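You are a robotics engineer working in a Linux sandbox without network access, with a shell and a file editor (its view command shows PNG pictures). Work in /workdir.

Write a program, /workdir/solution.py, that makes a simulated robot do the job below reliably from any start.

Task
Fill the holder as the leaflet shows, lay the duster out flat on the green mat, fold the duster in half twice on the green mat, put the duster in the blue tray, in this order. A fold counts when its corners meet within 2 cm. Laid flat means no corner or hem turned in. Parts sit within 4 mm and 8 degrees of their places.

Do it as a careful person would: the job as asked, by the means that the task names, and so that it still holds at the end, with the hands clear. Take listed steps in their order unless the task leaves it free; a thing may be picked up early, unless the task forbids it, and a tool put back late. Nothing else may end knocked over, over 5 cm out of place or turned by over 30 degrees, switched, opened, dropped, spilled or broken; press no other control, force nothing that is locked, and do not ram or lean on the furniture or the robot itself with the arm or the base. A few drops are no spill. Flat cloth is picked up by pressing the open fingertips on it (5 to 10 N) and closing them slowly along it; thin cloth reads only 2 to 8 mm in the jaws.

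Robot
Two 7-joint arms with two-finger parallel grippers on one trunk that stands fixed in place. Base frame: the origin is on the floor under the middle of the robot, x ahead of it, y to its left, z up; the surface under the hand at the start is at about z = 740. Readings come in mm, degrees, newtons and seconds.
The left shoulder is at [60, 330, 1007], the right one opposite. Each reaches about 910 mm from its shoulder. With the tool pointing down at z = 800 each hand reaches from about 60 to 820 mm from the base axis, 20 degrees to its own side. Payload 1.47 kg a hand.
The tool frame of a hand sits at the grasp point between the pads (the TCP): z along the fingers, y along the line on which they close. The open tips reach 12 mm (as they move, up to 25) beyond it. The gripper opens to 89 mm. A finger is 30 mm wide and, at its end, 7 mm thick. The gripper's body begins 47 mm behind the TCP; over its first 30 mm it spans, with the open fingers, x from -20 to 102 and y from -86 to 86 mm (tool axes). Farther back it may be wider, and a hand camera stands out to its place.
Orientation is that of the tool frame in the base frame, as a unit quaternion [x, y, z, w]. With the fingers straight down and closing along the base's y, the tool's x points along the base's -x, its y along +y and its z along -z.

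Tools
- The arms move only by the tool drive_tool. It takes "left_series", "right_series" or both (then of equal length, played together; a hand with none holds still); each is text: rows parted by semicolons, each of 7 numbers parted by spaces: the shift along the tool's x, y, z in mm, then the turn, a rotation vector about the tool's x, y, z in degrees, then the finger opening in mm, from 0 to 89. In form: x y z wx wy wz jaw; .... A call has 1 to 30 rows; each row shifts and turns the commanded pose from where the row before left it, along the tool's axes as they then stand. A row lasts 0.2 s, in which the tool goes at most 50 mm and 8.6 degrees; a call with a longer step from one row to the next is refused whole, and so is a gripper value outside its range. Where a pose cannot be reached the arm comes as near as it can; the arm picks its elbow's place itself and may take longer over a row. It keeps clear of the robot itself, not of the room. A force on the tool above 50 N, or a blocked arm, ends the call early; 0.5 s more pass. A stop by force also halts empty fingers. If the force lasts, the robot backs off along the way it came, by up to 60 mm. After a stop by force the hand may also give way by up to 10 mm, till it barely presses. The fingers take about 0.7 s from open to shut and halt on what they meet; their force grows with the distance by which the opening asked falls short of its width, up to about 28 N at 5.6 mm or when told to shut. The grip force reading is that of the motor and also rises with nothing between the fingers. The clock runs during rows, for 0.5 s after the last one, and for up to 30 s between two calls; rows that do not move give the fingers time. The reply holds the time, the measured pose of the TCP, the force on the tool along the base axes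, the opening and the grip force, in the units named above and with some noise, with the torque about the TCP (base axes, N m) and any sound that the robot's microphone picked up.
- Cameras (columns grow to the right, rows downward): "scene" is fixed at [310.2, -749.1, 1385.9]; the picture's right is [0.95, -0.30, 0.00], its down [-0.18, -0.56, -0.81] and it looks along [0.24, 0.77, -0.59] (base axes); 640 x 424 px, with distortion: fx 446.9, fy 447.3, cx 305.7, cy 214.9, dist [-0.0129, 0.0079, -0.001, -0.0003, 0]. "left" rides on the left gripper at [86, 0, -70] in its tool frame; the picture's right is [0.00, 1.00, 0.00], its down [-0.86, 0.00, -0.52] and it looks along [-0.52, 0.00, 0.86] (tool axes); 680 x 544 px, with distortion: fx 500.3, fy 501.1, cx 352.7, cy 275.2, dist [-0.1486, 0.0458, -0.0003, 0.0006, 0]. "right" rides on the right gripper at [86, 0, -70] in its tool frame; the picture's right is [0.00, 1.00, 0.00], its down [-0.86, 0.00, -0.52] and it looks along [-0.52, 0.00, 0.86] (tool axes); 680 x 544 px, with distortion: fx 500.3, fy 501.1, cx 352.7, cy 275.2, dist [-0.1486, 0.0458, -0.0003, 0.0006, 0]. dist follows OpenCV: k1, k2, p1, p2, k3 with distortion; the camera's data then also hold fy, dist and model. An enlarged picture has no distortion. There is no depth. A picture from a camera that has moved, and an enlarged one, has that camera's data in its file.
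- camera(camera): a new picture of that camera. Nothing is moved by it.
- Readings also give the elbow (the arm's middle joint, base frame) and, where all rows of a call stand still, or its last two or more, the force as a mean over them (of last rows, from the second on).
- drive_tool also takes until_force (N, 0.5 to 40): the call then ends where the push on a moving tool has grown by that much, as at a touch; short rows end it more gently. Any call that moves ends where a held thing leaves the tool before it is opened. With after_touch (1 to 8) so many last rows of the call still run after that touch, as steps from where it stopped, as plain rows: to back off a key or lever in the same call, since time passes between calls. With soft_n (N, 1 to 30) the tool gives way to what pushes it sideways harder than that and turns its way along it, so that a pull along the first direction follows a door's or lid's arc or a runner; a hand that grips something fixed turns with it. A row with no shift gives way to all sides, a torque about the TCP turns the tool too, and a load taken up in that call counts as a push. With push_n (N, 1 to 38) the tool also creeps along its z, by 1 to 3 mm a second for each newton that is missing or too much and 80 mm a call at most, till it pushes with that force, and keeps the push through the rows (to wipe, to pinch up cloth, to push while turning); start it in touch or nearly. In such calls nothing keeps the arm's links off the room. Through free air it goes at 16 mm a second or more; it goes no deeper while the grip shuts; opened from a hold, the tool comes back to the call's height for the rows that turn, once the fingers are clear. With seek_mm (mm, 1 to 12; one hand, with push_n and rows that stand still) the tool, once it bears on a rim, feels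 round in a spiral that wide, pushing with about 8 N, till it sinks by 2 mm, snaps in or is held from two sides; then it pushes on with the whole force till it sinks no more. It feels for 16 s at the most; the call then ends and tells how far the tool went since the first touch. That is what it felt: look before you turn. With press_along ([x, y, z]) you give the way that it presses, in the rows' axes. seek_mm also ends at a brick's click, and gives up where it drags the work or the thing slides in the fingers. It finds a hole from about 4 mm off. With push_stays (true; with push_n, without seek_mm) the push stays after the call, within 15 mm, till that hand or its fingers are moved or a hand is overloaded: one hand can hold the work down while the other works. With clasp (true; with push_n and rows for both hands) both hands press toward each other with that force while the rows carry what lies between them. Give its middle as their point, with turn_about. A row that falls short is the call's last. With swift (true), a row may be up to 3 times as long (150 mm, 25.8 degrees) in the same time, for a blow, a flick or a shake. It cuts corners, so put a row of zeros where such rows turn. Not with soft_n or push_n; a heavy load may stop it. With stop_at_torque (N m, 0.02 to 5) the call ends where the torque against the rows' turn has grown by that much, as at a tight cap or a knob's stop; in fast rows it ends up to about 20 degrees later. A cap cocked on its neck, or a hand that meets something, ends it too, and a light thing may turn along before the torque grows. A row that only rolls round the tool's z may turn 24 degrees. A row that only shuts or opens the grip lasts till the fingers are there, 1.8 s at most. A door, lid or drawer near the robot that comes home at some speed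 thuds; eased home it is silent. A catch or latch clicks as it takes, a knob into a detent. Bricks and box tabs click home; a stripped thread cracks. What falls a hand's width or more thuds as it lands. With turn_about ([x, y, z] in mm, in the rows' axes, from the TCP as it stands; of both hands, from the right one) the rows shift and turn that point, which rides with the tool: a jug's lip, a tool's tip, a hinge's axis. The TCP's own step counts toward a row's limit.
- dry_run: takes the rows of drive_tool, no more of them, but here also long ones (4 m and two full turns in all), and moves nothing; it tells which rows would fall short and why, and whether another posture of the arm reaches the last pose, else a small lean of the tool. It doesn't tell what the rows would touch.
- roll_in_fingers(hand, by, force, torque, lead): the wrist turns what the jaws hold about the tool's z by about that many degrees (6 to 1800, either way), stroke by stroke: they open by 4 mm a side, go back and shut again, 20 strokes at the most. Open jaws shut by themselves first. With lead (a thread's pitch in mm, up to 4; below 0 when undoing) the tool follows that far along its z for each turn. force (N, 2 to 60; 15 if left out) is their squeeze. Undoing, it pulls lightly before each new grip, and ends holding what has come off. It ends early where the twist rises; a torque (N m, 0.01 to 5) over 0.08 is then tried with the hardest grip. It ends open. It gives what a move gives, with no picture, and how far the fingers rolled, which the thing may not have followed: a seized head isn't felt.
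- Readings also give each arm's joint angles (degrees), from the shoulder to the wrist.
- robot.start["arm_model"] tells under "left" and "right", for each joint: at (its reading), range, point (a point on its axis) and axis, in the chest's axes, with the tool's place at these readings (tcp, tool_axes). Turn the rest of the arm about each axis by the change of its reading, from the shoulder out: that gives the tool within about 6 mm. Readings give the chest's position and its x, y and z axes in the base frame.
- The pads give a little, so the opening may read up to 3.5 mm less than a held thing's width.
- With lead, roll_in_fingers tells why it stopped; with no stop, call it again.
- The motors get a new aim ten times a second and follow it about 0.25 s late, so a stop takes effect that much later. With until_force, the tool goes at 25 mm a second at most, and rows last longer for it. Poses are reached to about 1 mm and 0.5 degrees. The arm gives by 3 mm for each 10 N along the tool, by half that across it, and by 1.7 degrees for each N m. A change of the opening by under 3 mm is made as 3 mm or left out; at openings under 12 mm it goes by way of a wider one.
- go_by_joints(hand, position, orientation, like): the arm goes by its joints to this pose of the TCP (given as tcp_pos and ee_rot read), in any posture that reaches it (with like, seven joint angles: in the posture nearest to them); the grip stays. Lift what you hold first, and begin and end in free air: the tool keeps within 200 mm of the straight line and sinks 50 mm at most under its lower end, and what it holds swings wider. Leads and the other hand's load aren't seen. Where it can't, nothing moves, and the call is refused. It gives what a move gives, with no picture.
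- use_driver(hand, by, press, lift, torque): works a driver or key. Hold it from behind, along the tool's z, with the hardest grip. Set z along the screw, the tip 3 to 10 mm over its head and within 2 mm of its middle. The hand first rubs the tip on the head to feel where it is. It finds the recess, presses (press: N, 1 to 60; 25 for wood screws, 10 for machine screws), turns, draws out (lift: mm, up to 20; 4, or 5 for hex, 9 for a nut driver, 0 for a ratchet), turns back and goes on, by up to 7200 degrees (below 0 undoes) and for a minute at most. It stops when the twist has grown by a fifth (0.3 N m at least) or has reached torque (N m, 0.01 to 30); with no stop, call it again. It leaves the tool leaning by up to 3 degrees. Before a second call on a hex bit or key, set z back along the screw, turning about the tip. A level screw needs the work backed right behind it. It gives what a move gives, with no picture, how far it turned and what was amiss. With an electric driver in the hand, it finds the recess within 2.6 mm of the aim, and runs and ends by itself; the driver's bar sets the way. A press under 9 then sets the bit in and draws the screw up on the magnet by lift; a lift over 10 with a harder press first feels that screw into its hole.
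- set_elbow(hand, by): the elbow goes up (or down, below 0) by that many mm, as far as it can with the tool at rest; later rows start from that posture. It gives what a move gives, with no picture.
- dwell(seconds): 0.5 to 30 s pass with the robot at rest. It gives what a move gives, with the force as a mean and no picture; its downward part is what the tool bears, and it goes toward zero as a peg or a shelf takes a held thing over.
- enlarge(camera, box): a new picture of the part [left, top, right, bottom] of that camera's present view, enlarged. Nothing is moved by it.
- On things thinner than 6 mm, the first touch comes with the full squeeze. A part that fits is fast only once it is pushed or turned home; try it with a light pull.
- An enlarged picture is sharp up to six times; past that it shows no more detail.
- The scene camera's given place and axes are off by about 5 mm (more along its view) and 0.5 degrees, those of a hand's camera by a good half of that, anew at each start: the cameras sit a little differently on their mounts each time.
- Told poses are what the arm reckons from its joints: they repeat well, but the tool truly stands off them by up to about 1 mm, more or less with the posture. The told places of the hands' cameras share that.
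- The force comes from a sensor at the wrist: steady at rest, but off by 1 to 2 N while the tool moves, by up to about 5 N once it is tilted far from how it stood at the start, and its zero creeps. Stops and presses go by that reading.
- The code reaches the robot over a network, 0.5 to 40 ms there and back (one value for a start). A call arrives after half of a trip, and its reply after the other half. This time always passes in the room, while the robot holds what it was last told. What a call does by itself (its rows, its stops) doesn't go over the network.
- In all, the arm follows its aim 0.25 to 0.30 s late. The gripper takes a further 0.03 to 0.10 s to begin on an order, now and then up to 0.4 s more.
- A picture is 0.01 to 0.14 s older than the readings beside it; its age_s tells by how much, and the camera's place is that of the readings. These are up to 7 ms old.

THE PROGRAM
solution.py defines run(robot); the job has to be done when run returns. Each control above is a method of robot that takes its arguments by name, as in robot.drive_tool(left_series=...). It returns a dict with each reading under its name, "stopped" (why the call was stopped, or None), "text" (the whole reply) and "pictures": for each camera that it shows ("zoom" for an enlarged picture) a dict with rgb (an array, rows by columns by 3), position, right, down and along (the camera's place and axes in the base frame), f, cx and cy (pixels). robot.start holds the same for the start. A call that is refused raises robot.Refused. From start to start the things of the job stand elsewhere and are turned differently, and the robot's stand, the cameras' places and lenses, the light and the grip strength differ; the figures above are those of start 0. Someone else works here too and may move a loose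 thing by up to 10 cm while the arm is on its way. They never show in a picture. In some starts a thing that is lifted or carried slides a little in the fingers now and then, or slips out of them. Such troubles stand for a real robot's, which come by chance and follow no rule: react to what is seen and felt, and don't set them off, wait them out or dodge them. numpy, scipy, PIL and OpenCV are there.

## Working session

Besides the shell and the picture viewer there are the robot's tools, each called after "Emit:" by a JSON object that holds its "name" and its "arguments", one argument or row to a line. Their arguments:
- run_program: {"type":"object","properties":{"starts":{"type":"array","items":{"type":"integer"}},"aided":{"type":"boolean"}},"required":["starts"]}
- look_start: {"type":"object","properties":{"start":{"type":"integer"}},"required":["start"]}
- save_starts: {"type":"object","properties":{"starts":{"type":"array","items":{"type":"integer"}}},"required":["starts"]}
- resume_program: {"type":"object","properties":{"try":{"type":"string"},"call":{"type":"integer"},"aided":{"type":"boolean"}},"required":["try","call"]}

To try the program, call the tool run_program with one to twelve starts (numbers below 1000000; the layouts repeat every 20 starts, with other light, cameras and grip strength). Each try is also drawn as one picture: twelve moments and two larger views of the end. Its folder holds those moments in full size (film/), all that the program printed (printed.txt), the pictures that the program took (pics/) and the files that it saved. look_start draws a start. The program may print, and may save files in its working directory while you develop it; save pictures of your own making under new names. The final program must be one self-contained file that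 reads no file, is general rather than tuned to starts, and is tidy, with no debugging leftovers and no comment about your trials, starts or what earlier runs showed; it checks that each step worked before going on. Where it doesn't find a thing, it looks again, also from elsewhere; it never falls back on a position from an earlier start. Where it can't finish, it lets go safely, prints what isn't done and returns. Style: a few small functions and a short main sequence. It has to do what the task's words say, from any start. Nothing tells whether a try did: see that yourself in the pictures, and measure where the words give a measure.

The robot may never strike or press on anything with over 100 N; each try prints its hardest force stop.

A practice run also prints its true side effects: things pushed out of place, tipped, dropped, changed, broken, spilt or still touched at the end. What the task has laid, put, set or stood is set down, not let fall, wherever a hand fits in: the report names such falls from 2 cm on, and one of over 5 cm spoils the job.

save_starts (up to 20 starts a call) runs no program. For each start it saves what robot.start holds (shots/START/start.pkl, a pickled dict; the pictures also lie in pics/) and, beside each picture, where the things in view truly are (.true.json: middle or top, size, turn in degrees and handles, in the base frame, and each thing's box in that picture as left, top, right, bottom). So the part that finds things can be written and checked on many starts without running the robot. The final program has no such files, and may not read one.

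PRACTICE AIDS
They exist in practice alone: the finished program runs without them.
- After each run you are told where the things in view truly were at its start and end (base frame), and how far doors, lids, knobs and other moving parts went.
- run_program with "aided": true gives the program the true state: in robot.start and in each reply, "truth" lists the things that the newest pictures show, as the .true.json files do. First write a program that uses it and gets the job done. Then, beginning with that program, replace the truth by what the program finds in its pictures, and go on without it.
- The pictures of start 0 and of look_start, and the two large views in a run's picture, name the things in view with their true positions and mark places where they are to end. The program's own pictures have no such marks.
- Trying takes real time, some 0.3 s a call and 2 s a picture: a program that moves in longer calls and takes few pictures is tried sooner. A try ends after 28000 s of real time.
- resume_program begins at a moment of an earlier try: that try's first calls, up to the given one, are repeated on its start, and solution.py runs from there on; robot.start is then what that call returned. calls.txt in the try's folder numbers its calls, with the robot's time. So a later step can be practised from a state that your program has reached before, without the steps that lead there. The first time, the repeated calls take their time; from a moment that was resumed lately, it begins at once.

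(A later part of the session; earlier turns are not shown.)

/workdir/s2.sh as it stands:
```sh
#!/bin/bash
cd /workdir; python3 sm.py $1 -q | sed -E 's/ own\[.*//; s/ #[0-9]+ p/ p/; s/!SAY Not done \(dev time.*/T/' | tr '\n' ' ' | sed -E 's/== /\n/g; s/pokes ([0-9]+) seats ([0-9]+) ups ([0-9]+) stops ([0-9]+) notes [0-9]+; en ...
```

```bash
cd /workdir; cat src/1_head.py src/3_arms.py
```

```text
"""Fill the wooden holder, then lay the duster flat, fold it twice and put it in the tray.

Lengths are in mm and angles in degrees, in the robot's base frame. A hand's pose is
(x, y, z, yaw, lean, roll), with the fingers straight down where lean and roll are 0.
"""
from collections import namedtuple
from contextlib import suppress
from copy import copy
from itertools import combinations, permutations, product

import cv2
import numpy as np
from scipy import ndimage
from scipy.optimize import least_squares
from scipy.spatial import cKDTree
from scipy.spatial.transform import Rotation

UP = np.array([0.0, 0.0, 1.0])
SIDE = {"left": 1, "right": -1}
OPEN = 89
CAMERA = np.array([86.0, 0.0, -70.0])
PLUMB_LEAN = -31
TABLE_Z, MAT_Z, HOLDER_Z = 740.0, 742.0, 768.0
MAT_SIZE, TRAY_SIZE, HOLDER_SIZE = (340, 340), (190, 190), (232, 58)
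HOLE_DEPTH, HOLE_PLAY = 19, 0.8

# A part is a stack of bands: (bottom, top, bottom radius, top radius, colour).
Part = namedtuple("Part", "name hole radius height grip_height key bands")
PARTS = (
    Part("spray bottle", -92, 17, 114, 67, 1,
         ((0, 20, 17, 17, "white"), (20, 68, 17, 17, "blue"), (68, 78, 17, 17, "white"),
          (78, 90, 17, 9, "white"), (90, 102, 9, 9, "black"), (102, 114, 6.5, 6.5, "white"))),
    Part("glue stick", -47, 11, 88, 74, 2,
         ((0, 12, 10.5, 10.5, "purple"), (12, 64, 11, 11, "white"), (64, 88, 10.7, 10.7, "purple"))),
    Part("grease pot", 3, 22, 48, 42, 1, ((0, 36, 22, 22, "cream"), (36, 48, 22.3, 22.3, "red"))),
    Part("oil bottle", 56, 14, 98, 48, 3,
         ((0, 23, 14, 14, "yellow"), (23, 54, 14, 14, "green"), (54, 58, 14, 14, "yellow"),
          (58, 68, 14, 7, "yellow"), (68, 76, 7.3, 7.3, "green"), (76, 98, 7.3, 2, "green"))),
    Part("nozzle tube", 97, 8, 64, 52, 0, ((0, 51, 8, 8, "yellow"), (51, 64, 8, 8, "black"))),
)

Flat = namedtuple("Flat", "centre yaw size")
Stance = namedtuple("Stance", "foot axis")


class Unfinished(Exception):
    """A step could not be done."""


# ---------------------------------------------------------------- geometry

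def unit(v):
    return v / np.maximum(np.linalg.norm(v, axis=-1, keepdims=True), 1e-9)


def length(v):
    return np.linalg.norm(v, axis=-1)


def wrap(angle):
    return (angle + 180) % 360 - 180


def heading(angle):
    angle = np.radians(angle)
    return np.stack([np.cos(angle), np.sin(angle), np.zeros_like(angle)], axis=-1)


def bearing(v):
    return np.degrees(np.arctan2(v[..., 1], v[..., 0]))


def at_height(point, z):
    return np.array([point[0], point[1], z], float)


def ramp(value, zero, one):
    return np.clip((value - zero) / (one - zero), 0, 1)


def cheapest(plans):
    return min(plans, key=lambda plan: plan[0])


def grid(centre, half, step):
    """Level square grid of points, indexed [x, y]."""
    ticks = np.arange(-half, half + step / 2, step)
    x, y = np.meshgrid(ticks, ticks, indexing="ij")
    return centre + np.stack([x, y, np.zeros_like(x)], axis=-1)


def corners_of(flat):
    signs = np.array([[1, 1], [-1, 1], [-1, -1], [1, -1]])
    return flat.centre + (signs * flat.size / 2) @ heading([flat.yaw, flat.yaw + 90])


def outside(flat, points):
    """Level distance of points from a rectangle, below 0 inside it."""
    over = np.abs((points - flat.centre) @ heading([flat.yaw, flat.yaw + 90]).T) - np.divide(flat.size, 2)
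    return length(np.maximum(over, 0)) + np.minimum(over.max(axis=-1), 0)


def ring(axis, count):
    """Unit vectors all round an axis."""
    u = unit(np.cross(axis, UP if abs(axis[2]) < 0.7 else [1.0, 0, 0]))
    return heading(np.arange(count) * 360 / count)[:, :2] @ [u, np.cross(axis, u)]


def tool_axes(pose):
    """Rotation matrix whose columns are the tool's axes."""
    yaw, lean, roll = pose[-3:]
    return Rotation.from_euler("ZYX", [yaw, -lean, roll], degrees=True).as_matrix() * [-1, 1, -1]


def pose_of(place, axes):
    yaw, pitch, roll = Rotation.from_matrix(axes * [-1, 1, -1]).as_euler("ZYX", degrees=True)
    return np.array([*place, yaw, -pitch, roll])


def pose_with(tool_point, place, yaw, lean=0, roll=0):
    """The pose that brings a point given in the tool frame to a place."""
    return np.array([*(place - tool_axes((yaw, lean, roll)) @ tool_point), yaw, lean, roll])


def shifted(pose, shift):
    return np.array([*(pose[:3] + shift), *pose[3:]])


def tip_reach(jaw):
    """How far the fingertips stand beyond the TCP at an opening."""
    return np.sqrt(55 ** 2 - (jaw / 2 - 9) ** 2) - 30


def finger_boxes(jaw):
    """The fingers as boxes (x range, y range, z range) in the tool frame."""
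    tip, inner = tip_reach(jaw), jaw / 2
    return [((-wide, wide), (side * inner, side * (inner + thick)), (tip - back, tip - front))
            for side in (1, -1)
            for wide, thick, front, back in ((15, 7, 0, 20), (15, 13, 20, 42), (13, 22, 42, 54), (13, 34, 54, 72))]


def box_points(box, step):
    ticks = [np.linspace(a, b, int(abs(b - a) / step) + 2) for a, b in box]
    return np.stack(np.meshgrid(*ticks), axis=-1).reshape(-1, 3)


# ---------------------------------------------------------------- the arms

PLAIN_POSTURE = [-10, -35, 0, 135, 0, 63, 0]


def shoulder(hand):
    return np.array([60.0, 330.0 * SIDE[hand], 1007.0])


def other(hand):
    return "left" if hand == "right" else "right"


def easy_yaw(hand, place):
    """The yaw at which the wrist is in the middle of its range."""
    return bearing(place[:3] - shoulder(hand)) + 180 * SIDE[hand]


def strain(hand, pose):
    """How awkward a pose is for an arm; over 100 it is out of reach."""
    along = tool_axes(pose)[:, 2]
    flange = pose[:3] - 247 * along
    span = flange - shoulder(hand)
    wrist = span - 76 * unit(span - (span @ along) * along)
    stretch = length(wrist)
    elbow = np.arccos(np.clip((stretch ** 2 + 351 ** 2 - 298 ** 2) / (702 * stretch), -1, 1))
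    forearm = np.degrees(np.arcsin(wrist[2] / stretch) - elbow) - 13
    bend = forearm + 90 - np.degrees(np.arctan2(along @ heading(bearing(span)), -along[2]))
    twist = abs(wrap(pose[3] - easy_yaw(hand, flange)))
    return (max(0, stretch - 560) / 5 + max(0, 240 - stretch) / 3 + 100 * (not 160 < stretch < 635)
            + 30 * ramp(bend, 15, -5) + twist / 15 + 10 * max(0, twist - 158))


def gripper_boxes(jaw):
    """The fingers, knuckles, body, camera and plug as boxes in the tool frame."""
    knuckles = 68 + jaw / 5
    return np.array(finger_boxes(jaw) + [
        ((-11, 11), (-knuckles, knuckles), (-80, -38)), ((-24, 24), (-64, 64), (-80, -47)),
        ((-38, 38), (-60, 60), (-250, -80)), ((68, 106), (-22, 22), (-110, -58)), ((-70, 0), (-21, 21), (-150, -88))])


def clearance(pose, jaw, obstacles):
    """The gap between the gripper and a cloud of points, or 20 if it is wider."""
    boxes = gripper_boxes(jaw)
    local = (obstacles - pose[:3]) @ tool_axes(pose)
    local = local[((local > boxes.min(axis=(0, 2)) - 20) & (local < boxes.max(axis=(0, 2)) + 20)).all(axis=1)]
    over = np.abs(local[:, None] - boxes.mean(axis=2)) - np.ptp(boxes, axis=2) / 2
    return (length(np.maximum(over, 0)) + np.minimum(over.max(axis=2), 0)).min(initial=20)


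def crowding(pose, jaw, obstacles):
    """A cost for coming near things; over 100 the gripper would touch them."""
    gap = clearance(pose, jaw, obstacles)
    return max(0, 20 - gap) + 10 * max(0, 8 - gap)


def gripper_points(pose, jaw):
    return pose[:3] + np.vstack([box_points(box, 25) for box in gripper_boxes(jaw)]) @ tool_axes(pose).T


def hands_meet(steps, jaws):
    """Whether the two grippers would touch each other on their way through some poses."""
    gaps = [clearance(left, jaws["left"], gripper_points(right, jaws["right"]))
            for left, right in zip(steps["left"], steps["right"])]
    return min(gaps) < min(6, gaps[0] - 2)


def view_pose(hand, eye, yaw=180):
    """A pose within reach from which the camera looks down from eye, or from near it at the same spot."""
    back = unit(at_height(shoulder(hand), eye[2]) - eye)
    for retreat in range(0, 400, 20):
        slant = np.degrees(np.arctan2(retreat * back @ heading(yaw), eye[2] - TABLE_Z))
        pose = pose_with(CAMERA, eye + retreat * back, yaw, PLUMB_LEAN - slant)
        if strain(hand, pose) < 100:
            break
    return pose


def as_text(rows):
    return ";".join(" ".join(f"{value:.3f}" for value in row) for row in rows)


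class Arms:
    """Moves the two hands through poses and takes their pictures."""

    def __init__(self, robot):
        self.robot = robot
        self.state = robot.dwell(seconds=0.5)
        self.jaws = dict.fromkeys(SIDE, OPEN)
        self.white = {}
        self.unreached = {}

    def pose(self, hand):
        pose = pose_of(self.state[hand + "_tcp_pos"], Rotation.from_quat(self.state[hand + "_ee_rot"]).as_matrix())
        about = easy_yaw(hand, pose) + SIDE[hand] * self.state[hand + "_joint angles"][6]
        pose[3] = about + wrap(pose[3] - about)
        return pose

    def opening(self, hand):
        return float(np.clip(self.state[hand + "_opening"], 0, OPEN))

    def force(self, hand):
        return np.array(self.state.get(hand + "_mean force", self.state[hand + "_force"]))

    def drive(self, rows, **options):
        """Play rows for one or both hands; tell whether they ran to their end."""
        count = len(next(iter(rows.values())))
        for part in np.array_split(np.arange(count), -(-count // 30)):
            series = {hand + "_series": as_text([steps[k] for k in part]) for hand, steps in rows.items()}
            self.state = self.robot.drive_tool(**series, **options)
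            if self.state["stopped"]:
                return False
        return True

    def route(self, hand, path):
        route = np.vstack([self.unreached.get(hand, self.pose(hand)), path])
        for pose in route[1:]:
            pose[3] = easy_yaw(hand, pose) + wrap(pose[3] - easy_yaw(hand, pose))
        return route

    def rows(self, hand, poses):
        return [[*((b[:3] - a[:3]) @ tool_axes(a)),
                 *Rotation.from_matrix(tool_axes(a).T @ tool_axes(b)).as_rotvec(degrees=True),
                 self.jaws[hand]] for a, b in zip(poses, poses[1:])]

    def move(self, paths, speed=230, jaw=None, settle=0, **options):
        """Take each hand through its poses, in step with the other; tell whether they got there."""
        routes = {hand: self.route(hand, path) for hand, path in paths.items()}
        if jaw is not None:
            self.jaws.update(dict.fromkeys(paths, jaw))
        legs = np.diff(list(routes.values()), axis=1)
        needed = np.maximum(length(legs[..., :3]) / (0.2 * speed),
                            np.minimum(np.abs(legs[..., 3:]).sum(axis=-1), 1.3 * length(legs[..., 3:])) / 8.4)
        times = np.r_[0, np.cumsum(needed.max(axis=0) + 1e-6)]
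        ticks = np.linspace(0, times[-1], int(times[-1]) + 2)
        steps = {hand: [self.pose(hand)] * len(ticks) for hand in SIDE}
        for hand, route in routes.items():
            steps[hand] = list(np.stack([np.interp(ticks, times, column) for column in route.T], axis=1))
        if hands_meet(steps, self.jaws):
            return False
        rows = {hand: self.rows(hand, steps[hand] + steps[hand][-1:] * settle) for hand in routes}
        arrived = ran = self.drive(rows, **options)
        for hand, route in routes.items():
            self.unreached.pop(hand, None)
            if ran and hand + " hand out of reach" in self.state["text"]:
                self.unreached[hand] = route[-1]
                arrived = arrived and length(route[-1, :3] - self.pose(hand)[:3]) < 8
        return arrived

    def shift(self, hands, by, **options):
        return self.move({hand: shifted(self.pose(hand), by) for hand in hands}, **options)

    def grip(self, hands, jaw, steps=1, **options):
        rows = {hand: [[0] * 6 + [width] for width in [*np.linspace(self.opening(hand), jaw, steps + 1)[1:], jaw]]
                for hand in hands}
        self.jaws.update(dict.fromkeys(hands, jaw))
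        return self.drive(rows, **options)

    def press_down(self, hand, force, rows, **options):
        down = (-UP @ tool_axes(self.pose(hand))).tolist()
        return self.drive({hand: [[0] * 6 + [self.jaws[hand]]] * rows}, push_n=force, press_along=down, **options)

    def travel(self, poses, height=920, **options):
        """Go to poses by a way that stays over a height."""
        paths = {}
        for hand, goal in poses.items():
            ends = [self.pose(hand), goal]
            paths[hand] = [shifted(end, UP * max(0, height - end[2])) for end in ends] + [goal]
        return self.move(paths, **options)

    def travel_alone(self, hand, pose, **options):
        """Go to a pose while the other hand makes room."""
        away = {other(hand): self.rest_pose(other(hand))}
        if length(self.pose("left")[:3] - self.pose("right")[:3]) < 300 and not self.travel(away, **options):
            higher = max(SIDE, key=lambda name: self.pose(name)[2])
            self.shift([higher], [0, 150 * SIDE[higher], 0])
            self.travel(away, **options)
        return self.travel({hand: pose, **away}, **options)

    def untwist(self):
        """Bring an empty arm that has wound itself up back into its plain posture."""
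        for hand in SIDE:
            if np.abs(self.state[hand + "_joint angles"])[[0, 2, 4]].max() > 100:
                rest = self.rest_pose(hand)
                self.travel_alone(hand, rest, height=1000)
                with suppress(self.robot.Refused):
                    self.state = self.robot.go_by_joints(
                        hand=hand, position=rest[:3].tolist(), like=PLAIN_POSTURE,
                        orientation=Rotation.from_matrix(tool_axes(rest)).as_quat().tolist())
                    self.unreached.pop(hand, None)

    @staticmethod
    def rest_pose(hand):
        return np.array([430, 400 * SIDE[hand], 1060, 180, -15, 0], float)

    def look(self, hand):
        shot = self.robot.camera(camera=hand)["pictures"][hand]
        if hand not in self.white:
            self.white[hand] = white_of(shot["rgb"])
        return Picture(shot, self.white[hand], self.pose(hand), self.opening(hand))

    def look_with_both(self, centre, height, apart=190, yaw=180):
        """Pictures from both hands, side by side over a place."""
        self.travel({hand: view_pose(hand, at_height(centre, TABLE_Z + height) + [0, side * apart, 0], side * yaw)
                     for hand, side in SIDE.items()}, jaw=OPEN, settle=1)
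        return [self.look(hand) for hand in SIDE]
```

```bash
cd /workdir; cat src/dev.py; cat src/x.py; cat tw.py; cat pk.py
```

```text
# ================================================================ DEV HOOKS
import pickle, time, builtins, functools
np.set_printoptions(suppress=True, linewidth=250, precision=1)
class Dev:
    t0 = time.time(); truth = {}; n = 0; clock = 0; calls = 0; arms = None; limit = 1e9
def fmt(v):
    if isinstance(v, Picture): return 'pic%d' % v.n
    if isinstance(v, Part): return v.name
    if isinstance(v, (float, np.floating)): return '%.2f' % v
    if isinstance(v, np.ndarray): return str(np.round(v, 2 if np.abs(v).max(initial=0) <= 1 else 1).tolist()).replace(' ', '') if v.size < 20 else 'arr%s' % (v.shape,)
    if isinstance(v, (tuple, list)): return '(' + ' '.join(fmt(x) for x in v[:8]) + ')'
    if isinstance(v, dict): return '{' + ' '.join(fmt(k) + ':' + fmt(x) for k, x in v.items()) + '}'
    return str(v) if isinstance(v, (str, int, bool, np.bool_, np.integer, type(None))) else '.'
def log(*a):
    with open('log.txt', 'a') as f: builtins.print('%4.0f %5.1f #%d' % (time.time() - Dev.t0, Dev.clock, Dev.calls), *[fmt(x) for x in a], file=f)
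class Spy:
    def __init__(s, r):
        s.r = r; s.start = r.start; s.Refused = r.Refused
        for t in r.start.get('truth', []): Dev.truth[t['name']] = t
    def __getattr__(s, name):
        def call(**kw):
            r = getattr(s.r, name)(**kw); Dev.calls += 1
            Dev.clock = r.get('clock', Dev.clock)
            for t in r.get('truth', []): Dev.truth[t['name']] = t
            if name == 'camera': Dev.shot = r['pictures'][kw['camera']]; Dev.hand = kw['camera']
            if name == 'drive_tool':
                extra = {k: str(v)[:110] for k, v in r.items() if k not in ('stopped', 'text', 'clock', 'truth', 'pictures') and not k.startswith(('stop', 'left_', 'right_', 'chest', 'left joints', 'right joints'))}
                for h in SIDE:
                    if h + '_series' in kw:
                        y, p, ro = Rotation.from_matrix(Rotation.from_quat(r[h + '_ee_rot']).as_matrix() * [-1, 1, -1]).as_euler('ZYX', degrees=True)
                        log('  mv', h[0], np.array([*r[h + '_tcp_pos'], y, -p, ro]), 'F', np.array(r[h + '_force']), 'w', r[h + '_opening'], 'q', np.round(r[h + '_joint angles']).astype(int), *[k for k in kw if 'series' not in k])
                st = r['stopped'] or ''
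                if 'as much as was asked' in st: log('  mv touch')
                elif st: log('  STOP', st[:200])
                if extra: log('  NOTE', *[k[:5] + v[v.find(': '):][:70] for k, v in extra.items()])
            return r
        return call
_look = Arms.look
def look(self, hand):
    p = _look(self, hand); Dev.n += 1; p.n = Dev.n
    shot = dict(Dev.shot); shot['rgb'] = cv2.imencode('.jpg', shot['rgb'][:, :, ::-1], [cv2.IMWRITE_JPEG_QUALITY, 97, cv2.IMWRITE_JPEG_SAMPLING_FACTOR, cv2.IMWRITE_JPEG_SAMPLING_FACTOR_444])[1]
    with open('pics.pkl', 'ab') as f: pickle.dump(dict(n=p.n, hand=hand, shot=shot, white=self.white[hand], pose=self.pose(hand), jaw=self.opening(hand), truth=dict(Dev.truth), clock=Dev.clock), f)
    return p
Arms.look = look
def trace(*names):
    for name in names:
        owner, _, attr = name.rpartition('.')
        f = getattr(globals()[owner], attr) if owner else globals().get(name)
        if f is None: continue
        def g(*a, _f=f, _n=attr, **k):
            r = _f(*a, **k); log(_n, *[x for x in a if not isinstance(x, (Arms, Table))], '->', r); return r
        if owner: setattr(globals()[owner], attr, g)
        else: globals()[name] = g
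def snap(arms, centre, half=200):
    if not hasattr(Dev, 'sc'): Dev.sc = arms.robot.start.get('pictures', {}).get('scene') or arms.robot.camera(camera='scene')['pictures']['scene']
    c = Dev.sc
    q = np.array([c['right'], c['down'], c['along']]) @ (np.array(centre) - c['position'])
    u, v, k = c['cx'] + c['f'] * q[0] / q[2], c['cy'] + c['f'] * q[1] / q[2], half * c['f'] / q[2]
    try: arms.robot.enlarge(camera='scene', box=[int(max(0, u - 1.5 * k)), int(max(0, v - k)), int(min(640, u + 1.5 * k)), int(min(424, v + k))])
    except arms.robot.Refused: pass
def true_cloth(tag=''):
    d = Dev.truth.get('duster')
    if not d: return
    c = np.array(d['own_corners'])
    log('TRUE', tag, c.astype(int), 'open', d['lies_open'], 'top', d['top_z'], 'sides', length(c - np.roll(c, -1, 0)).round().astype(int))
    return c
trace('fit_flat', 'take', 'see_held', 'see_hole', 'insert', 'seat', 'turn_up', 'rake', 'holder_is_full', 'Table.see_tray', 'misfit', 'lies_clear', 'in_tray', 'Table.see_holder', 'Table.see_part', 'pinch_up', 'approach', )
def act(name):
    f = globals()[name]
    def g(arms, *a, **k):
        n = Dev.calls; log('>>', name)
        if name == 'fold' and a[2] is FOLDS[0]: closeup(arms, a[0], a[1], a[1].frame)
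        r = f(arms, *a, **k); Dev.last = name
        log('ACT' if Dev.calls > n else 'ACT no' if name == 'wipe' else 'skip', name + (str(np.argmin(length(hem_spots(a[1]) - a[2]))) if name == 'wipe' else '*' if name == 'spread' and a[3] else ('_first' if a[2] is FOLDS[0] else '_second') if name == 'fold' else ''), r); return r
    globals()[name] = g
for name in ('spread', 'wipe', 'drag_out', 'fold', 'put_away'): act(name)
_lac = look_at_cloth
def look_at_cloth(arms, table, *a, **k):
    cloth = _lac(arms, table, *a, **k); own = true_cloth()
    log('SEEN p%d' % Dev.n, 'area', openness(cloth), 'flaws', flaws(cloth).round().astype(int), 'dents', dents(cloth).round().astype(int), 'edges', length(edges_of(cloth.frame)).round().astype(int), 'frame', cloth.frame[:, :2].round().astype(int))
    if getattr(Dev, 'last', '') in ('fold', 'put_away'): closeup(arms, table, cloth, cloth.frame); Dev.last = ''
    if time.time() - Dev.t0 > Dev.limit: raise Unfinished('dev time')
    return cloth
def held_log(name):
    f = globals()[name]
    def g(arms, hands, *a, **k):
        log('HELD', [arms.opening(h) for h in hands], int(length(span(arms))) if len(hands) == 2 else '', '-' if a and a[0][0] < -0.5 else '')
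        return f(arms, hands, *a, **k)
    globals()[name] = g
_po0 = pinch_once
def pinch_once(arms, pinches, *a):
    _po0(arms, pinches, *a)
    if len(pinches) == 1 and length(span(arms)) < 125: log('SAY', 'pinch', *[arms.opening(h) for h in pinches])
_ef = exact_frame
def exact_frame(arms, table, cloth):
    fr = _ef(arms, table, cloth); log('EXACT', fr[:, :2], np.array(Dev.truth['duster']['own_corners']).astype(int) if 'duster' in Dev.truth else ''); return fr
def own(): return np.array(Dev.truth['duster']['own_corners'])
def gap(): return length(own() - own()[:, None]).max()
def mark_halves(down, second):
    low = np.argsort(np.argsort(own() @ down)) >= 2
    if second: Dev.order = [int(np.flatnonzero((Dev.inner == i) & (low == l))[0]) for i, l in ((0, 1), (1, 1), (1, 0), (0, 0))]; Dev.down = down; Dev.hd = None
    else: Dev.inner = low
def pairs(tag):
    c = own()[Dev.order]; v = np.cross(Dev.down, UP); v = -v * np.sign(v[0])
    log('SAY', 'pinch ' + tag, np.array([(c[1] - c[0]) @ Dev.down, (c[1] - c[0]) @ v]).round().astype(int), np.array([(c[3] - c[2]) @ Dev.down, (c[2] - c[3]) @ v]).round().astype(int), int((c[1] - c[2]) @ Dev.down))
def stack(cloth, away=None):
    c, f = own()[Dev.order], cloth.frame
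    k = int(np.argmin(length(f - c.mean(axis=0)))); ax = [unit(f[k] - f[(k + 1) % 4]), unit(f[k] - f[k - 1])]
    if Dev.hd is None: Dev.hd = int(np.argmax(np.array(ax) @ (heading(180) if away is None else away)))
    u, v = ax[Dev.hd], ax[1 - Dev.hd]; q = (c - at_height(f[k], 743)) @ np.array([u, v, UP]).T
    log('SAY', 'STACK u', q[:, 0].round().astype(int), 'v', q[:, 1].round().astype(int), 'z', q[:, 2].round().astype(int), 'gap %.0f/%.0f' % (length(q[:, :2] - q[:, None, :2]).max(), gap()), 'top', int(Dev.truth['duster']['top_z'] - 742))
    return f[k], u, v, q
_pf = plan_fold
def plan_fold(table, ends, skew, how, goal):
    r = _pf(table, ends, skew, how, goal); log('SAY', 'pinch', 'k%.1f' % skew)
    if 'duster' in Dev.truth and r[1]:
        try:
            mark_halves(heading(-r[2]), how is FOLDS[1])
            if how is FOLDS[1]: pairs('s')
        except IndexError: Dev.order = [0, 1, 2, 3]; Dev.down = heading(-r[2]); Dev.hd = None; log('SAY', 'pinch order?')
    return r
def STEP(arms, tag, hand):
    arms.robot.enlarge(camera=hand, box=[130, 160, 570, 480]); pairs(tag)
_rr = raise_ridge
def raise_ridge(arms, table, *a):
    _rr(arms, table, *a)
_sq = squeeze_ridge
def squeeze_ridge(arms, hand, jaw):
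    if not jaw and 'duster' in Dev.truth: STEP(arms, 'r', other(hand))
    r = _sq(arms, hand, jaw)
    if jaw and 'duster' in Dev.truth: STEP(arms, 'g', hand)
    return r
def STAGE(arms, near, tag):
    c = np.mean([fingertips(arms.pose(h)) for h in SIDE], axis=0)
    snap(arms, c, 90); arms.robot.enlarge(camera=near, box=[190, 250, 510, 480])
    if 'duster' in Dev.truth:
        c = np.array(Dev.truth['duster']['own_corners'])
        log('STAGE', tag, c.astype(int), length(c - np.roll(c, -1, 0)).astype(int), [arms.opening(h) for h in SIDE])
held_log('release'); held_log('tip_over')
_hm = hands_meet
def hands_meet(poses, jaws):
    r = _hm(poses, jaws)
    if r: log('NOTE guard', poses['left'][-1], poses['right'][-1])
    return r
def closeup(arms, table, cloth, points):
    hand = Dev.hand
    p = Picture(Dev.shot, arms.white[hand], arms.pose(hand), 89); px = p.pixels(np.array(points))
    lo, hi = np.maximum(px.min(0) - 25, 0).astype(int), np.minimum(px.max(0) + 25, [679, 543]).astype(int)
    try: arms.robot.enlarge(camera=hand, box=[*lo.tolist(), *hi.tolist()])
    except arms.robot.Refused: pass
def see(arms, table):
    return look_at_cloth(arms, table)
def resumed(robot):
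    arms = Arms(Spy(robot)); t = Table(); arms.robot.camera(camera='scene'); T = Dev.truth
    t.mat = Flat(at_height(T['green mat']['top'], 742), 0, MAT_SIZE)
    t.holder = Flat(at_height(T['wooden holder']['centre'], 768), T['wooden holder']['yaw'], HOLDER_SIZE)
    t.tray = Flat(at_height(T['blue tray'].get('centre') or T['blue tray']['top'], 760), T['blue tray']['yaw'], TRAY_SIZE)
    t.seated = set(PARTS); t.duster = np.array(T['duster']['centre']); log('HOLDER DONE')
    return arms, t
def peek(arms, hand):
    arms.robot.enlarge(camera=hand, box=[130, 150, 570, 543]); snap(arms, fingertips(arms.pose(hand)) - 30 * UP, 80)
RNG = np.random.default_rng()
def corner_shots(arms, table, cloth):
    c, u, v, q = stack(cloth); out = unit(u + v)
    for off, height in ((None, 0),):
        hand = Dev.hand
        if off:
            cands = [(strain(h, p), h, p) for h in SIDE for yaw in (bearing(out) + 180, bearing(out), bearing(out) + 90, bearing(out) - 90) for lean, roll in [{0: (-51, 0), 180: (-5, 0), 90: (-31, 0), 270: (-31, 0)}[round(yaw - bearing(out) - 180) % 360]]
                     for p in [pose_with(CAMERA, c + off * out * (1 if lean != -31 else 0.75) + height * UP, yaw, lean, roll)]]
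            cost, hand, pose = cheapest(cands)
            if cost > 100: return
            arms.travel_alone(hand, pose, jaw=OPEN, settle=1)
        p = arms.look(hand); px = p.pixels(c + np.array([[15, 15], [-70, 15], [-70, -70], [15, -70]]) @ [u, v])
        lo, hi = np.maximum(px.min(0), 0).astype(int), np.minimum(px.max(0), [679, 543]).astype(int)
        try: z = arms.robot.enlarge(camera=hand, box=[*lo.tolist(), *hi.tolist()])['pictures']['zoom']
        except arms.robot.Refused: continue
        z = dict(z); z['rgb'] = cv2.imencode('.png', z['rgb'][:, :, ::-1])[1]
        with open('corners.pkl', 'ab') as f: pickle.dump(dict(shot=z, c=c, u=u, v=v, q=q, off=off, frame=cloth.frame, outline=cloth.outline, white=arms.white[hand], call=Dev.calls), f)
_run = run
def run(robot):
    Dev.limit = 2000
    try: _run(Spy(robot))
    except Exception:
        import traceback; log(traceback.format_exc()[-700:])
    log('DONE')
def print(*a): log('SAY', *a); builtins.print(*a)
_lf = lay_flat
def lay_flat(*a):
    log('HOLDER DONE'); return _lf(*a)
import glob,re,json,sys,numpy as np,pk,cv2
import solution as S
np.set_printoptions(suppress=True,precision=0,linewidth=200)
ims=[]
for f in sorted(glob.glob('runs/%s_*/log.txt'%sys.argv[1])):
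    L=open(f).read().split('\n'); D=None
    for k in [k for k,l in enumerate(L) if 'ACT put_away' in l]:
        j=max(m for m in range(k) if '>> put_away' in L[m]); blk=L[j:k]
        h=[m for m,l in enumerate(blk) if 'HELD' in l]
        se=[l for l in L[k:] if 'SEEN' in l]
        if not h or not se: continue
        mv=[l for l in blk[:h[0]] if re.search('mv [lr] ',l)][-1]
        pose=np.array(json.loads(re.search(r'\[.*?\]',mv).group(0)))
        D=D or pk.load(f.split('/')[1]); n=int(re.search(r'SEEN p(\d+)',se[0]).group(1)); T=D[n]['truth']['blue tray']
        c=np.array(T.get('centre') or T['top']); fr=np.array(json.loads(se[0].split('frame ')[1]))
        print(f[14:17],'tray',c[:2],T['yaw'],'tip',S.fingertips(pose)-[*c[:2],0],'yaw',pose[3],blk[h[0]].split('HELD')[1],'frame',(fr-c[:2]).astype(int).tolist())
        p=pk.pic(D[n]); g=S.grid(np.array([*c[:2],750]),140,0.8)[::-1,::-1]; px=p.pixels(g).astype(np.float32)
        im=cv2.remap(p.raw,px[...,0],px[...,1],1); cv2.putText(im,f[14:17],(5,20),0,0.7,(255,0,0),2); ims.append(im)
pk.sheet(ims,5,300,'v/a.jpg')
import pickle, cv2, numpy as np, sys
def load(run):
    out = {}
    with open(f'/workdir/runs/{run}/pics.pkl','rb') as f:
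        while True:
            try: d = pickle.load(f)
            except EOFError: break
            out[d['n']] = d
    return out
def rgb(d): return cv2.imdecode(d['shot']['rgb'], 1)[:, :, ::-1].copy()
def pic(d):
    import solution as S
    shot = dict(d['shot']); shot['rgb'] = rgb(d)
    p = S.Picture(shot, d['white'], d['pose'], d['jaw']); p.n = d['n']; p.raw = shot['rgb']; p.truth = d['truth']; p.pose = d['pose']; p.jaw = d['jaw']
    return p
def sheet(ims, cols, width, out):
    ims = [cv2.resize(i, (width, int(width * i.shape[0] / i.shape[1])), interpolation=cv2.INTER_AREA) for i in ims]
    h = max(i.shape[0] for i in ims)
    ims = [np.pad(i, ((0, h - i.shape[0]), (0, 0), (0, 0))) for i in ims]
    while len(ims) % cols: ims.append(np.zeros_like(ims[0]))
    cv2.imwrite(out, np.vstack([np.hstack(ims[k:k + cols]) for k in range(0, len(ims), cols)])[:, :, ::-1])
if __name__ == '__main__':
    cols, width = int(sys.argv[1]), int(sys.argv[2]); ims = []
    for a in sys.argv[3:]:
        if 'start' in a: D = load(a); tag = a; continue
        lo, _, hi = a.partition('-')
        for n in range(int(lo), int(hi or lo) + 1):
            if n not in D: continue
            im = rgb(D[n]); cv2.putText(im, f'{tag[9:]} p{n}', (5, 30), 0, 1, (255, 0, 0), 2); ims.append(im)
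    sheet(ims, cols, width, '/workdir/v/a.jpg')
```

```bash
cd /workdir; python3 tw.py 083; ./s2.sh 083 | grep -E "start(192|199|182)" | cut -c1-1500
```

```text
181 tray [ 372. -211.] 180.0 tip [ 52. -51. 756.] yaw -135.6  (3.20)   frame [[82, 64], [-59, 76], [-71, -69], [69, -78]]
182 tray [ 496. -435.] -102.0 tip [ 35. -57. 757.] yaw -146.6  (4.00)   frame [[84, 37], [-57, 64], [-80, -76], [56, -99]]
183 tray [ 574. -269.] -175.0 tip [ 57. -47. 757.] yaw -129.9  (3.50)   frame [[102, 58], [-36, 75], [-52, -66], [89, -80]]
183 tray [ 573. -268.] -175.0 tip [ 52. -45. 756.] yaw -130.1  (1.90)   frame [[101, 58], [-38, 76], [-55, -63], [82, -79]]
185 tray [ 456. -444.] -84.0 tip [ 50. -48. 755.] yaw -129.2  (4.10)   frame [[87, 59], [-54, 79], [-65, -63], [74, -79]]
189 tray [ 523. -245.] -90.0 tip [ 47. -51. 755.] yaw -134.4  (2.00)   frame [[63, 56], [-86, 55], [-72, -93], [69, -87]]
194 tray [ 409. -332.] -80.0 tip [ 60. -44. 757.] yaw -125.2  (2.00)   frame [[87, 62], [-61, 77], [-51, -98], [88, -86]]
196 tray [ 548. -347.] -84.0 tip [ 53. -47. 757.] yaw -129.1  (4.00)   frame [[76, 58], [-66, 61], [-55, -91], [80, -74]]
083_start182 H16,6,0,0 2695s 21 D 33 S 53 !NOTE left : the arm would meet the other arm; short by 27.0 mm and 0.0 degrees) s S 89 w0 91 !NOTE left : the arm would meet the other arm; short by 13.0 mm and 0.0 degrees) w3 !NOTE left : the arm would meet the other arm; short by 38.0 mm and 0.0 degrees) !NOTE left : the arm would meet the robot's body; short by 10.0 mm and 2.0 degree !NOTE left : the arm would meet the robot's body; short by 22.0 mm and 6.0 degree 89 !NOTE left : the arm would meet the other arm; short by 24.0 mm and 0.0 degrees) w1 90 w2 92 !miss S 93 w3 89 w1 89 w2 90 w0 91 S 95 w2 94 !miss S 96 w2 93 p53 Pk2.0 
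083_start192 H1,5,0,0 2619s 24 D 41 S 88 w1 81 !LOST !LOST !miss S 83 !LOST !LOST S 70 !LOST S 50 !LOST S 36 !miss S 35 !LOST !miss S 36 !miss S 37 !miss S 36 !LOST S 39 !LOST S 37 !LOST S 41 !LOST !LOST S 28 !LOST !LOST S 26 !LOST S 23 !LOST !STOP  (left hand): the arm was blocked S 21 !LOST D 20 !LOST S 27 !LOST !STOP  (left hand): the arm was blocked S <run_path.Unfinished: the duster would not lie flat 
083_start199 H3,9,7,0 2729s 23 D 43 S 84 w0 86 no w3 86 w1 90 w2 94 !LOST S 98 no w3 98 S 99 w2 99 no w3 99 S 98 w2 93 w0 94 w3 97 S 90 !NOTE right: joint 4 at its end (1 is at the shoulder); short by 26.0 mm and 0.0  w2 76 !LOST S 89 !NOTE the l w0 98 w2 97 no w3 97 S 98 w2 97 w3 90 w1 90 w5 91 S 83 S 96 no w3 97 w2 94 !LOST S 94 w1 92 no w3 93 S 86 p94 <run_path.Unfinished: dev time 
```

View /workdir/v/a.jpg

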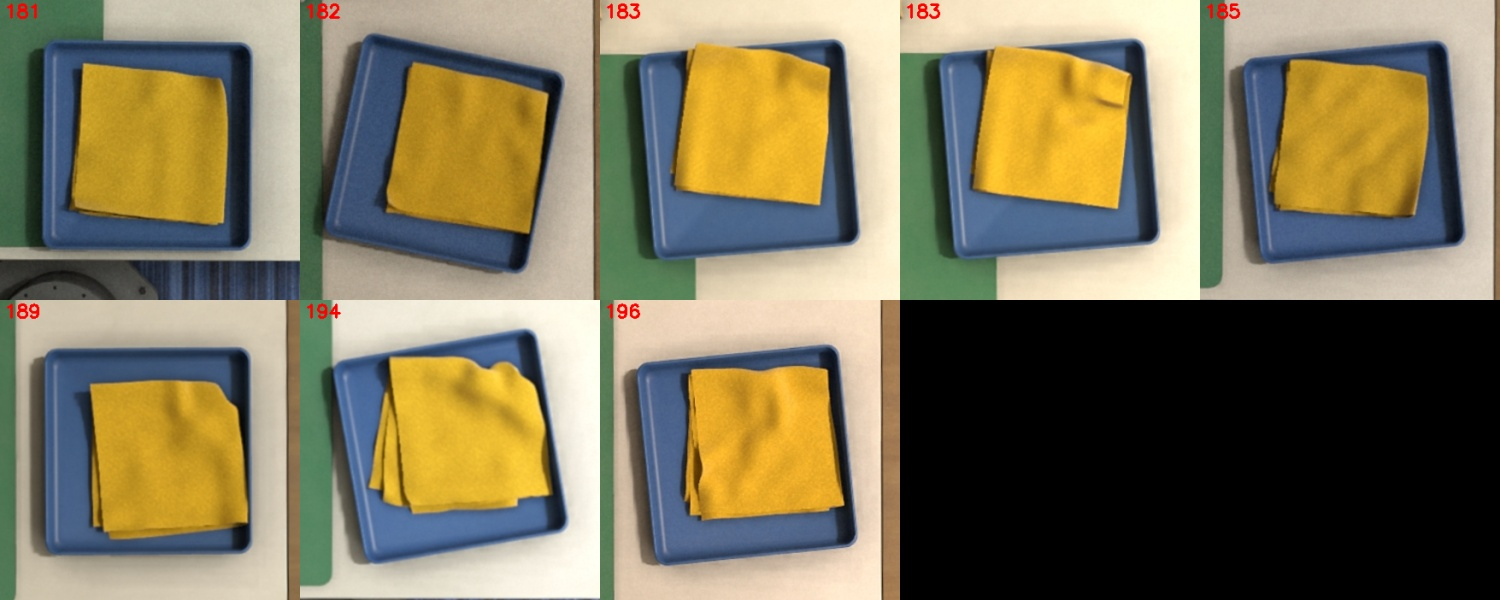

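```bash
cd /workdir; grep -nE "SEEN|ACT|STOP|HELD|pinch_up" runs/083_start192/log.txt | cut -c1-170 | sed -n 1,60p; python3 pk.py 5 320 083_start192 27-46
```

```text
165: 196 136.7 #86 SEEN p25 area 0.24 flaws [140,107,107,140,132,113,132,113] dents [8,5,5,55] edges [169,160,186,127] frame [[606,329],[437,327],[424,168],[607,202]]
179: 266 154.2 #91 pinch_up {left:(4.23 [434.3,181.4,770.3,221.8,0.0,0.0] 36 [0.0,-0.0,0.0] 6.50)} -> True
182: 334 166.3 #93 HELD (3.00)  
186: 341 170.8 #96 ACT drag_out True
190: 345 174.4 #98 SEEN p26 area 0.41 flaws [192,192,151,151,9,137,13,137] dents [3,53,77,17] edges [75,393,116,390] frame [[481,164],[411,138],[497,-245],[607,-206]]
206: 378 188.8 #104 pinch_up {left:(14.28 [475.9,150.4,772.8,251.4,12.0,0.0] 36 [3.8,-1.3,0.0] 6.50) right:(18.13 [427.0,-13.2,772.8,71.4,12.0,0.0] 36 [15.2,-5.1,0.0] 6.5
216: 432 202.4 #108 HELD (3.00 3.00) 196 
223: 447 207.1 #111 ACT spread True
229: 458 215.7 #115 SEEN p27 area 0.88 flaws [24,48,3,38,-2,15,-4,15] dents [9,48,3,38] edges [243,276,280,274] frame [[649,40],[408,68],[372,-205],[650,-234]]
247: 491 232.8 #123 ACT wipe1 None
251: 497 237.2 #125 SEEN p28 area 0.81 flaws [42,46,5,45,0,28,-1,28] dents [7,46,4,45] edges [225,262,284,279] frame [[626,43],[402,75],[370,-185],[649,-235]]
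267: 530 251.5 #131   STOP stopped in row 2 (left hand): the held thing left the tool; the commanded pose is now the measured one
273: 559 259.1 #135   STOP stopped in row 2 (left hand): the held thing left the tool; the commanded pose is now the measured one
274: 559 259.1 #135 pinch_up {left:(16.51 [402.0,-1.1,772.8,262.8,12.0,0.0] 36 [15.3,-1.9,0.0] 6.50) right:(16.13 [379.0,-172.6,772.8,82.8,12.0,0.0] 36 [12.4,-1.6,-0.0] 6
275: 559 259.1 #135 HELD (0.00 3.00) 163 
282: 570 263.5 #138 ACT spread True
297: 594 277.2 #146 SEEN p32 area 0.83 flaws [45,45,9,45,0,20,-3,20] dents [6,42,9,45] edges [222,273,279,274] frame [[623,46],[404,83],[366,-187],[642,-228]]
315: 633 293.2 #152 pinch_up {left:(13.69 [455.4,60.6,772.8,72.5,-12.0,0.0] 36 [8.7,-2.8,0.0] 6.50) right:(8.92 [382.8,-170.4,770.3,72.5,0.0,0.0] 36 [9.2,-2.9,-0.0] 6.50)
318: 643 295.2 #153   STOP stopped in row 6 (left hand): the held thing left the tool; the commanded pose is now the measured one
319: 643 295.2 #153 HELD (0.00)  
325: 694 305.1 #158   STOP stopped in row 11 (right hand): the held thing left the tool; the commanded pose is now the measured one
326: 694 305.1 #158 HELD (0.00)  
330: 701 309.0 #161 ACT spread True
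334: 705 311.4 #163 SEEN p33 area 0.70 flaws [77,77,22,43,3,55,3,55] dents [13,17,22,43] edges [190,253,250,276] frame [[606,59],[418,85],[345,-157],[588,-217]]
354: 747 326.5 #169 pinch_up {left:(21.72 [585.6,55.4,774.3,90.7,-24.0,0.0] 36 [-10.7,-0.1,0.0] 6.50) right:(14.23 [586.0,-140.9,770.3,90.7,0.0,0.0] 36 [-15.1,-0.2,0.0] 6
357: 764 330.0 #170   STOP stopped in row 13 (left hand): the held thing left the tool; the commanded pose is now the measured one
358: 764 330.0 #170 HELD (0.40)  
365: 851 348.5 #176 HELD (1.50)  
369: 869 352.9 #179 ACT spread True
373: 877 357.0 #181 SEEN p34 area 0.50 flaws [54,54,168,168,0,129,-3,129] dents [7,36,12,16] edges [213,297,99,277] frame [[589,0],[381,46],[416,-249],[514,-266]]
389: 928 371.5 #187 pinch_up {left:(9.88 [394.9,-32.4,770.3,281.0,0.0,0.0] 36 [15.9,3.1,0.0] 6.50) right:(6.22 [432.8,-235.6,770.3,101.0,0.0,0.0] 36 [13.0,2.5,-0.0] 6.50)
392: 939 373.6 #188   STOP stopped in row 5 (left hand): the held thing left the tool; the commanded pose is now the measured one
393: 939 373.6 #188 HELD (0.00)  
400:1039 392.8 #194 HELD (1.90)  
404:1056 397.2 #197 ACT spread True
419:1082 410.4 #205 SEEN p38 area 0.36 flaws [152,152,144,144,9,170,9,170] dents [30,3,6,15] edges [115,293,123,263] frame [[508,38],[394,29],[443,-260],[559,-220]]
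444:1165 431.8 #215 pinch_up {left:(15.39 [509.1,-8.4,770.3,281.1,0.0,0.0] 36 [-14.9,-2.9,-0.0] 6.50) right:(12.50 [546.3,-192.5,770.3,101.1,0.0,0.0] 36 [-12.5,-2.4,0.0] 
445:1165 431.8 #215 HELD (0.00 1.90) 187 
452:1175 436.1 #218 ACT spread True
458:1185 444.1 #222 SEEN p39 area 0.35 flaws [139,139,157,157,5,171,5,171] dents [13,10,4,24] edges [128,293,110,257] frame [[520,26],[392,32],[453,-255],[560,-228]]
479:1246 465.7 #232   STOP stopped in row 2 (left hand): the held thing left the tool; the commanded pose is now the measured one
480:1246 465.7 #232 pinch_up {left:(20.56 [515.2,5.8,774.3,98.7,-24.0,0.0] 36 [-14.8,-2.2,-0.0] 6.50) right:(12.26 [545.5,-190.2,770.3,98.7,0.0,0.0] 36 [-13.8,-2.1,0.0] 6
481:1246 465.7 #232 HELD (0.00 1.50) 188 
488:1254 470.0 #235 ACT spread True
492:1259 473.6 #237 SEEN p40 area 0.36 flaws [133,133,150,150,8,169,8,169] dents [20,10,5,17] edges [134,292,117,253] frame [[529,30],[395,34],[448,-253],[561,-221]]
513:1324 495.2 #247 pinch_up {left:(21.41 [525.2,2.5,774.3,97.0,-24.0,0.0] 36 [-15.4,-1.9,0.0] 6.50) right:(14.22 [550.0,-190.7,770.3,97.0,0.0,0.0] 36 [-13.2,-1.6,0.0] 6.
514:1324 495.2 #247 HELD (0.00 1.90) 184 
521:1335 499.5 #250 ACT spread True
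536:1357 512.5 #258 SEEN p44 area 0.37 flaws [123,123,149,149,8,171,8,171] dents [22,17,5,14] edges [144,292,118,248] frame [[538,32],[394,34],[455,-252],[567,-215]]
557:1417 535.4 #268 pinch_up {left:(16.93 [534.1,-5.1,772.8,276.7,12.0,0.0] 36 [-15.9,-1.9,0.0] 6.50) right:(14.61 [557.3,-192.2,772.8,96.7,12.0,0.0] 36 [-13.5,-1.6,-0.0]
558:1417 535.4 #268 HELD (0.00 1.90) 176 
565:1423 539.7 #271 ACT spread True
569:1429 543.6 #273 SEEN p45 area 0.36 flaws [120,120,153,153,9,173,9,173] dents [24,17,5,17] edges [147,287,114,252] frame [[544,35],[397,32],[454,-250],[564,-217]]
587:1465 558.6 #279 pinch_up {left:(9.80 [416.0,-20.8,770.3,282.4,0.0,0.0] 36 [15.8,3.5,0.0] 6.50) right:(6.11 [459.3,-230.6,770.3,102.4,0.0,0.0] 36 [10.7,2.3,-0.0] 6.50)
590:1476 560.9 #280   STOP stopped in row 6 (left hand): the held thing left the tool; the commanded pose is now the measured one
591:1476 560.9 #280 HELD (0.00)  
598:1538 579.9 #286 HELD (2.20)  
602:1548 584.3 #289 ACT spread True
606:1553 588.4 #291 SEEN p46 area 0.39 flaws [105,105,118,118,6,143,-1,143] dents [10,1,53,63] edges [162,278,149,278] frame [[556,21],[394,20],[397,-258],[546,-257]]
622:1584 602.7 #297 pinch_up {left:(17.00 [399.8,10.2,772.8,270.6,12.0,0.0] 36 [11.0,0.1,0.0] 6.50) right:(15.52 [404.2,-170.9,772.8,90.6,12.0,0.0] 36 [16.2,0.2,-0.0] 6.5
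```

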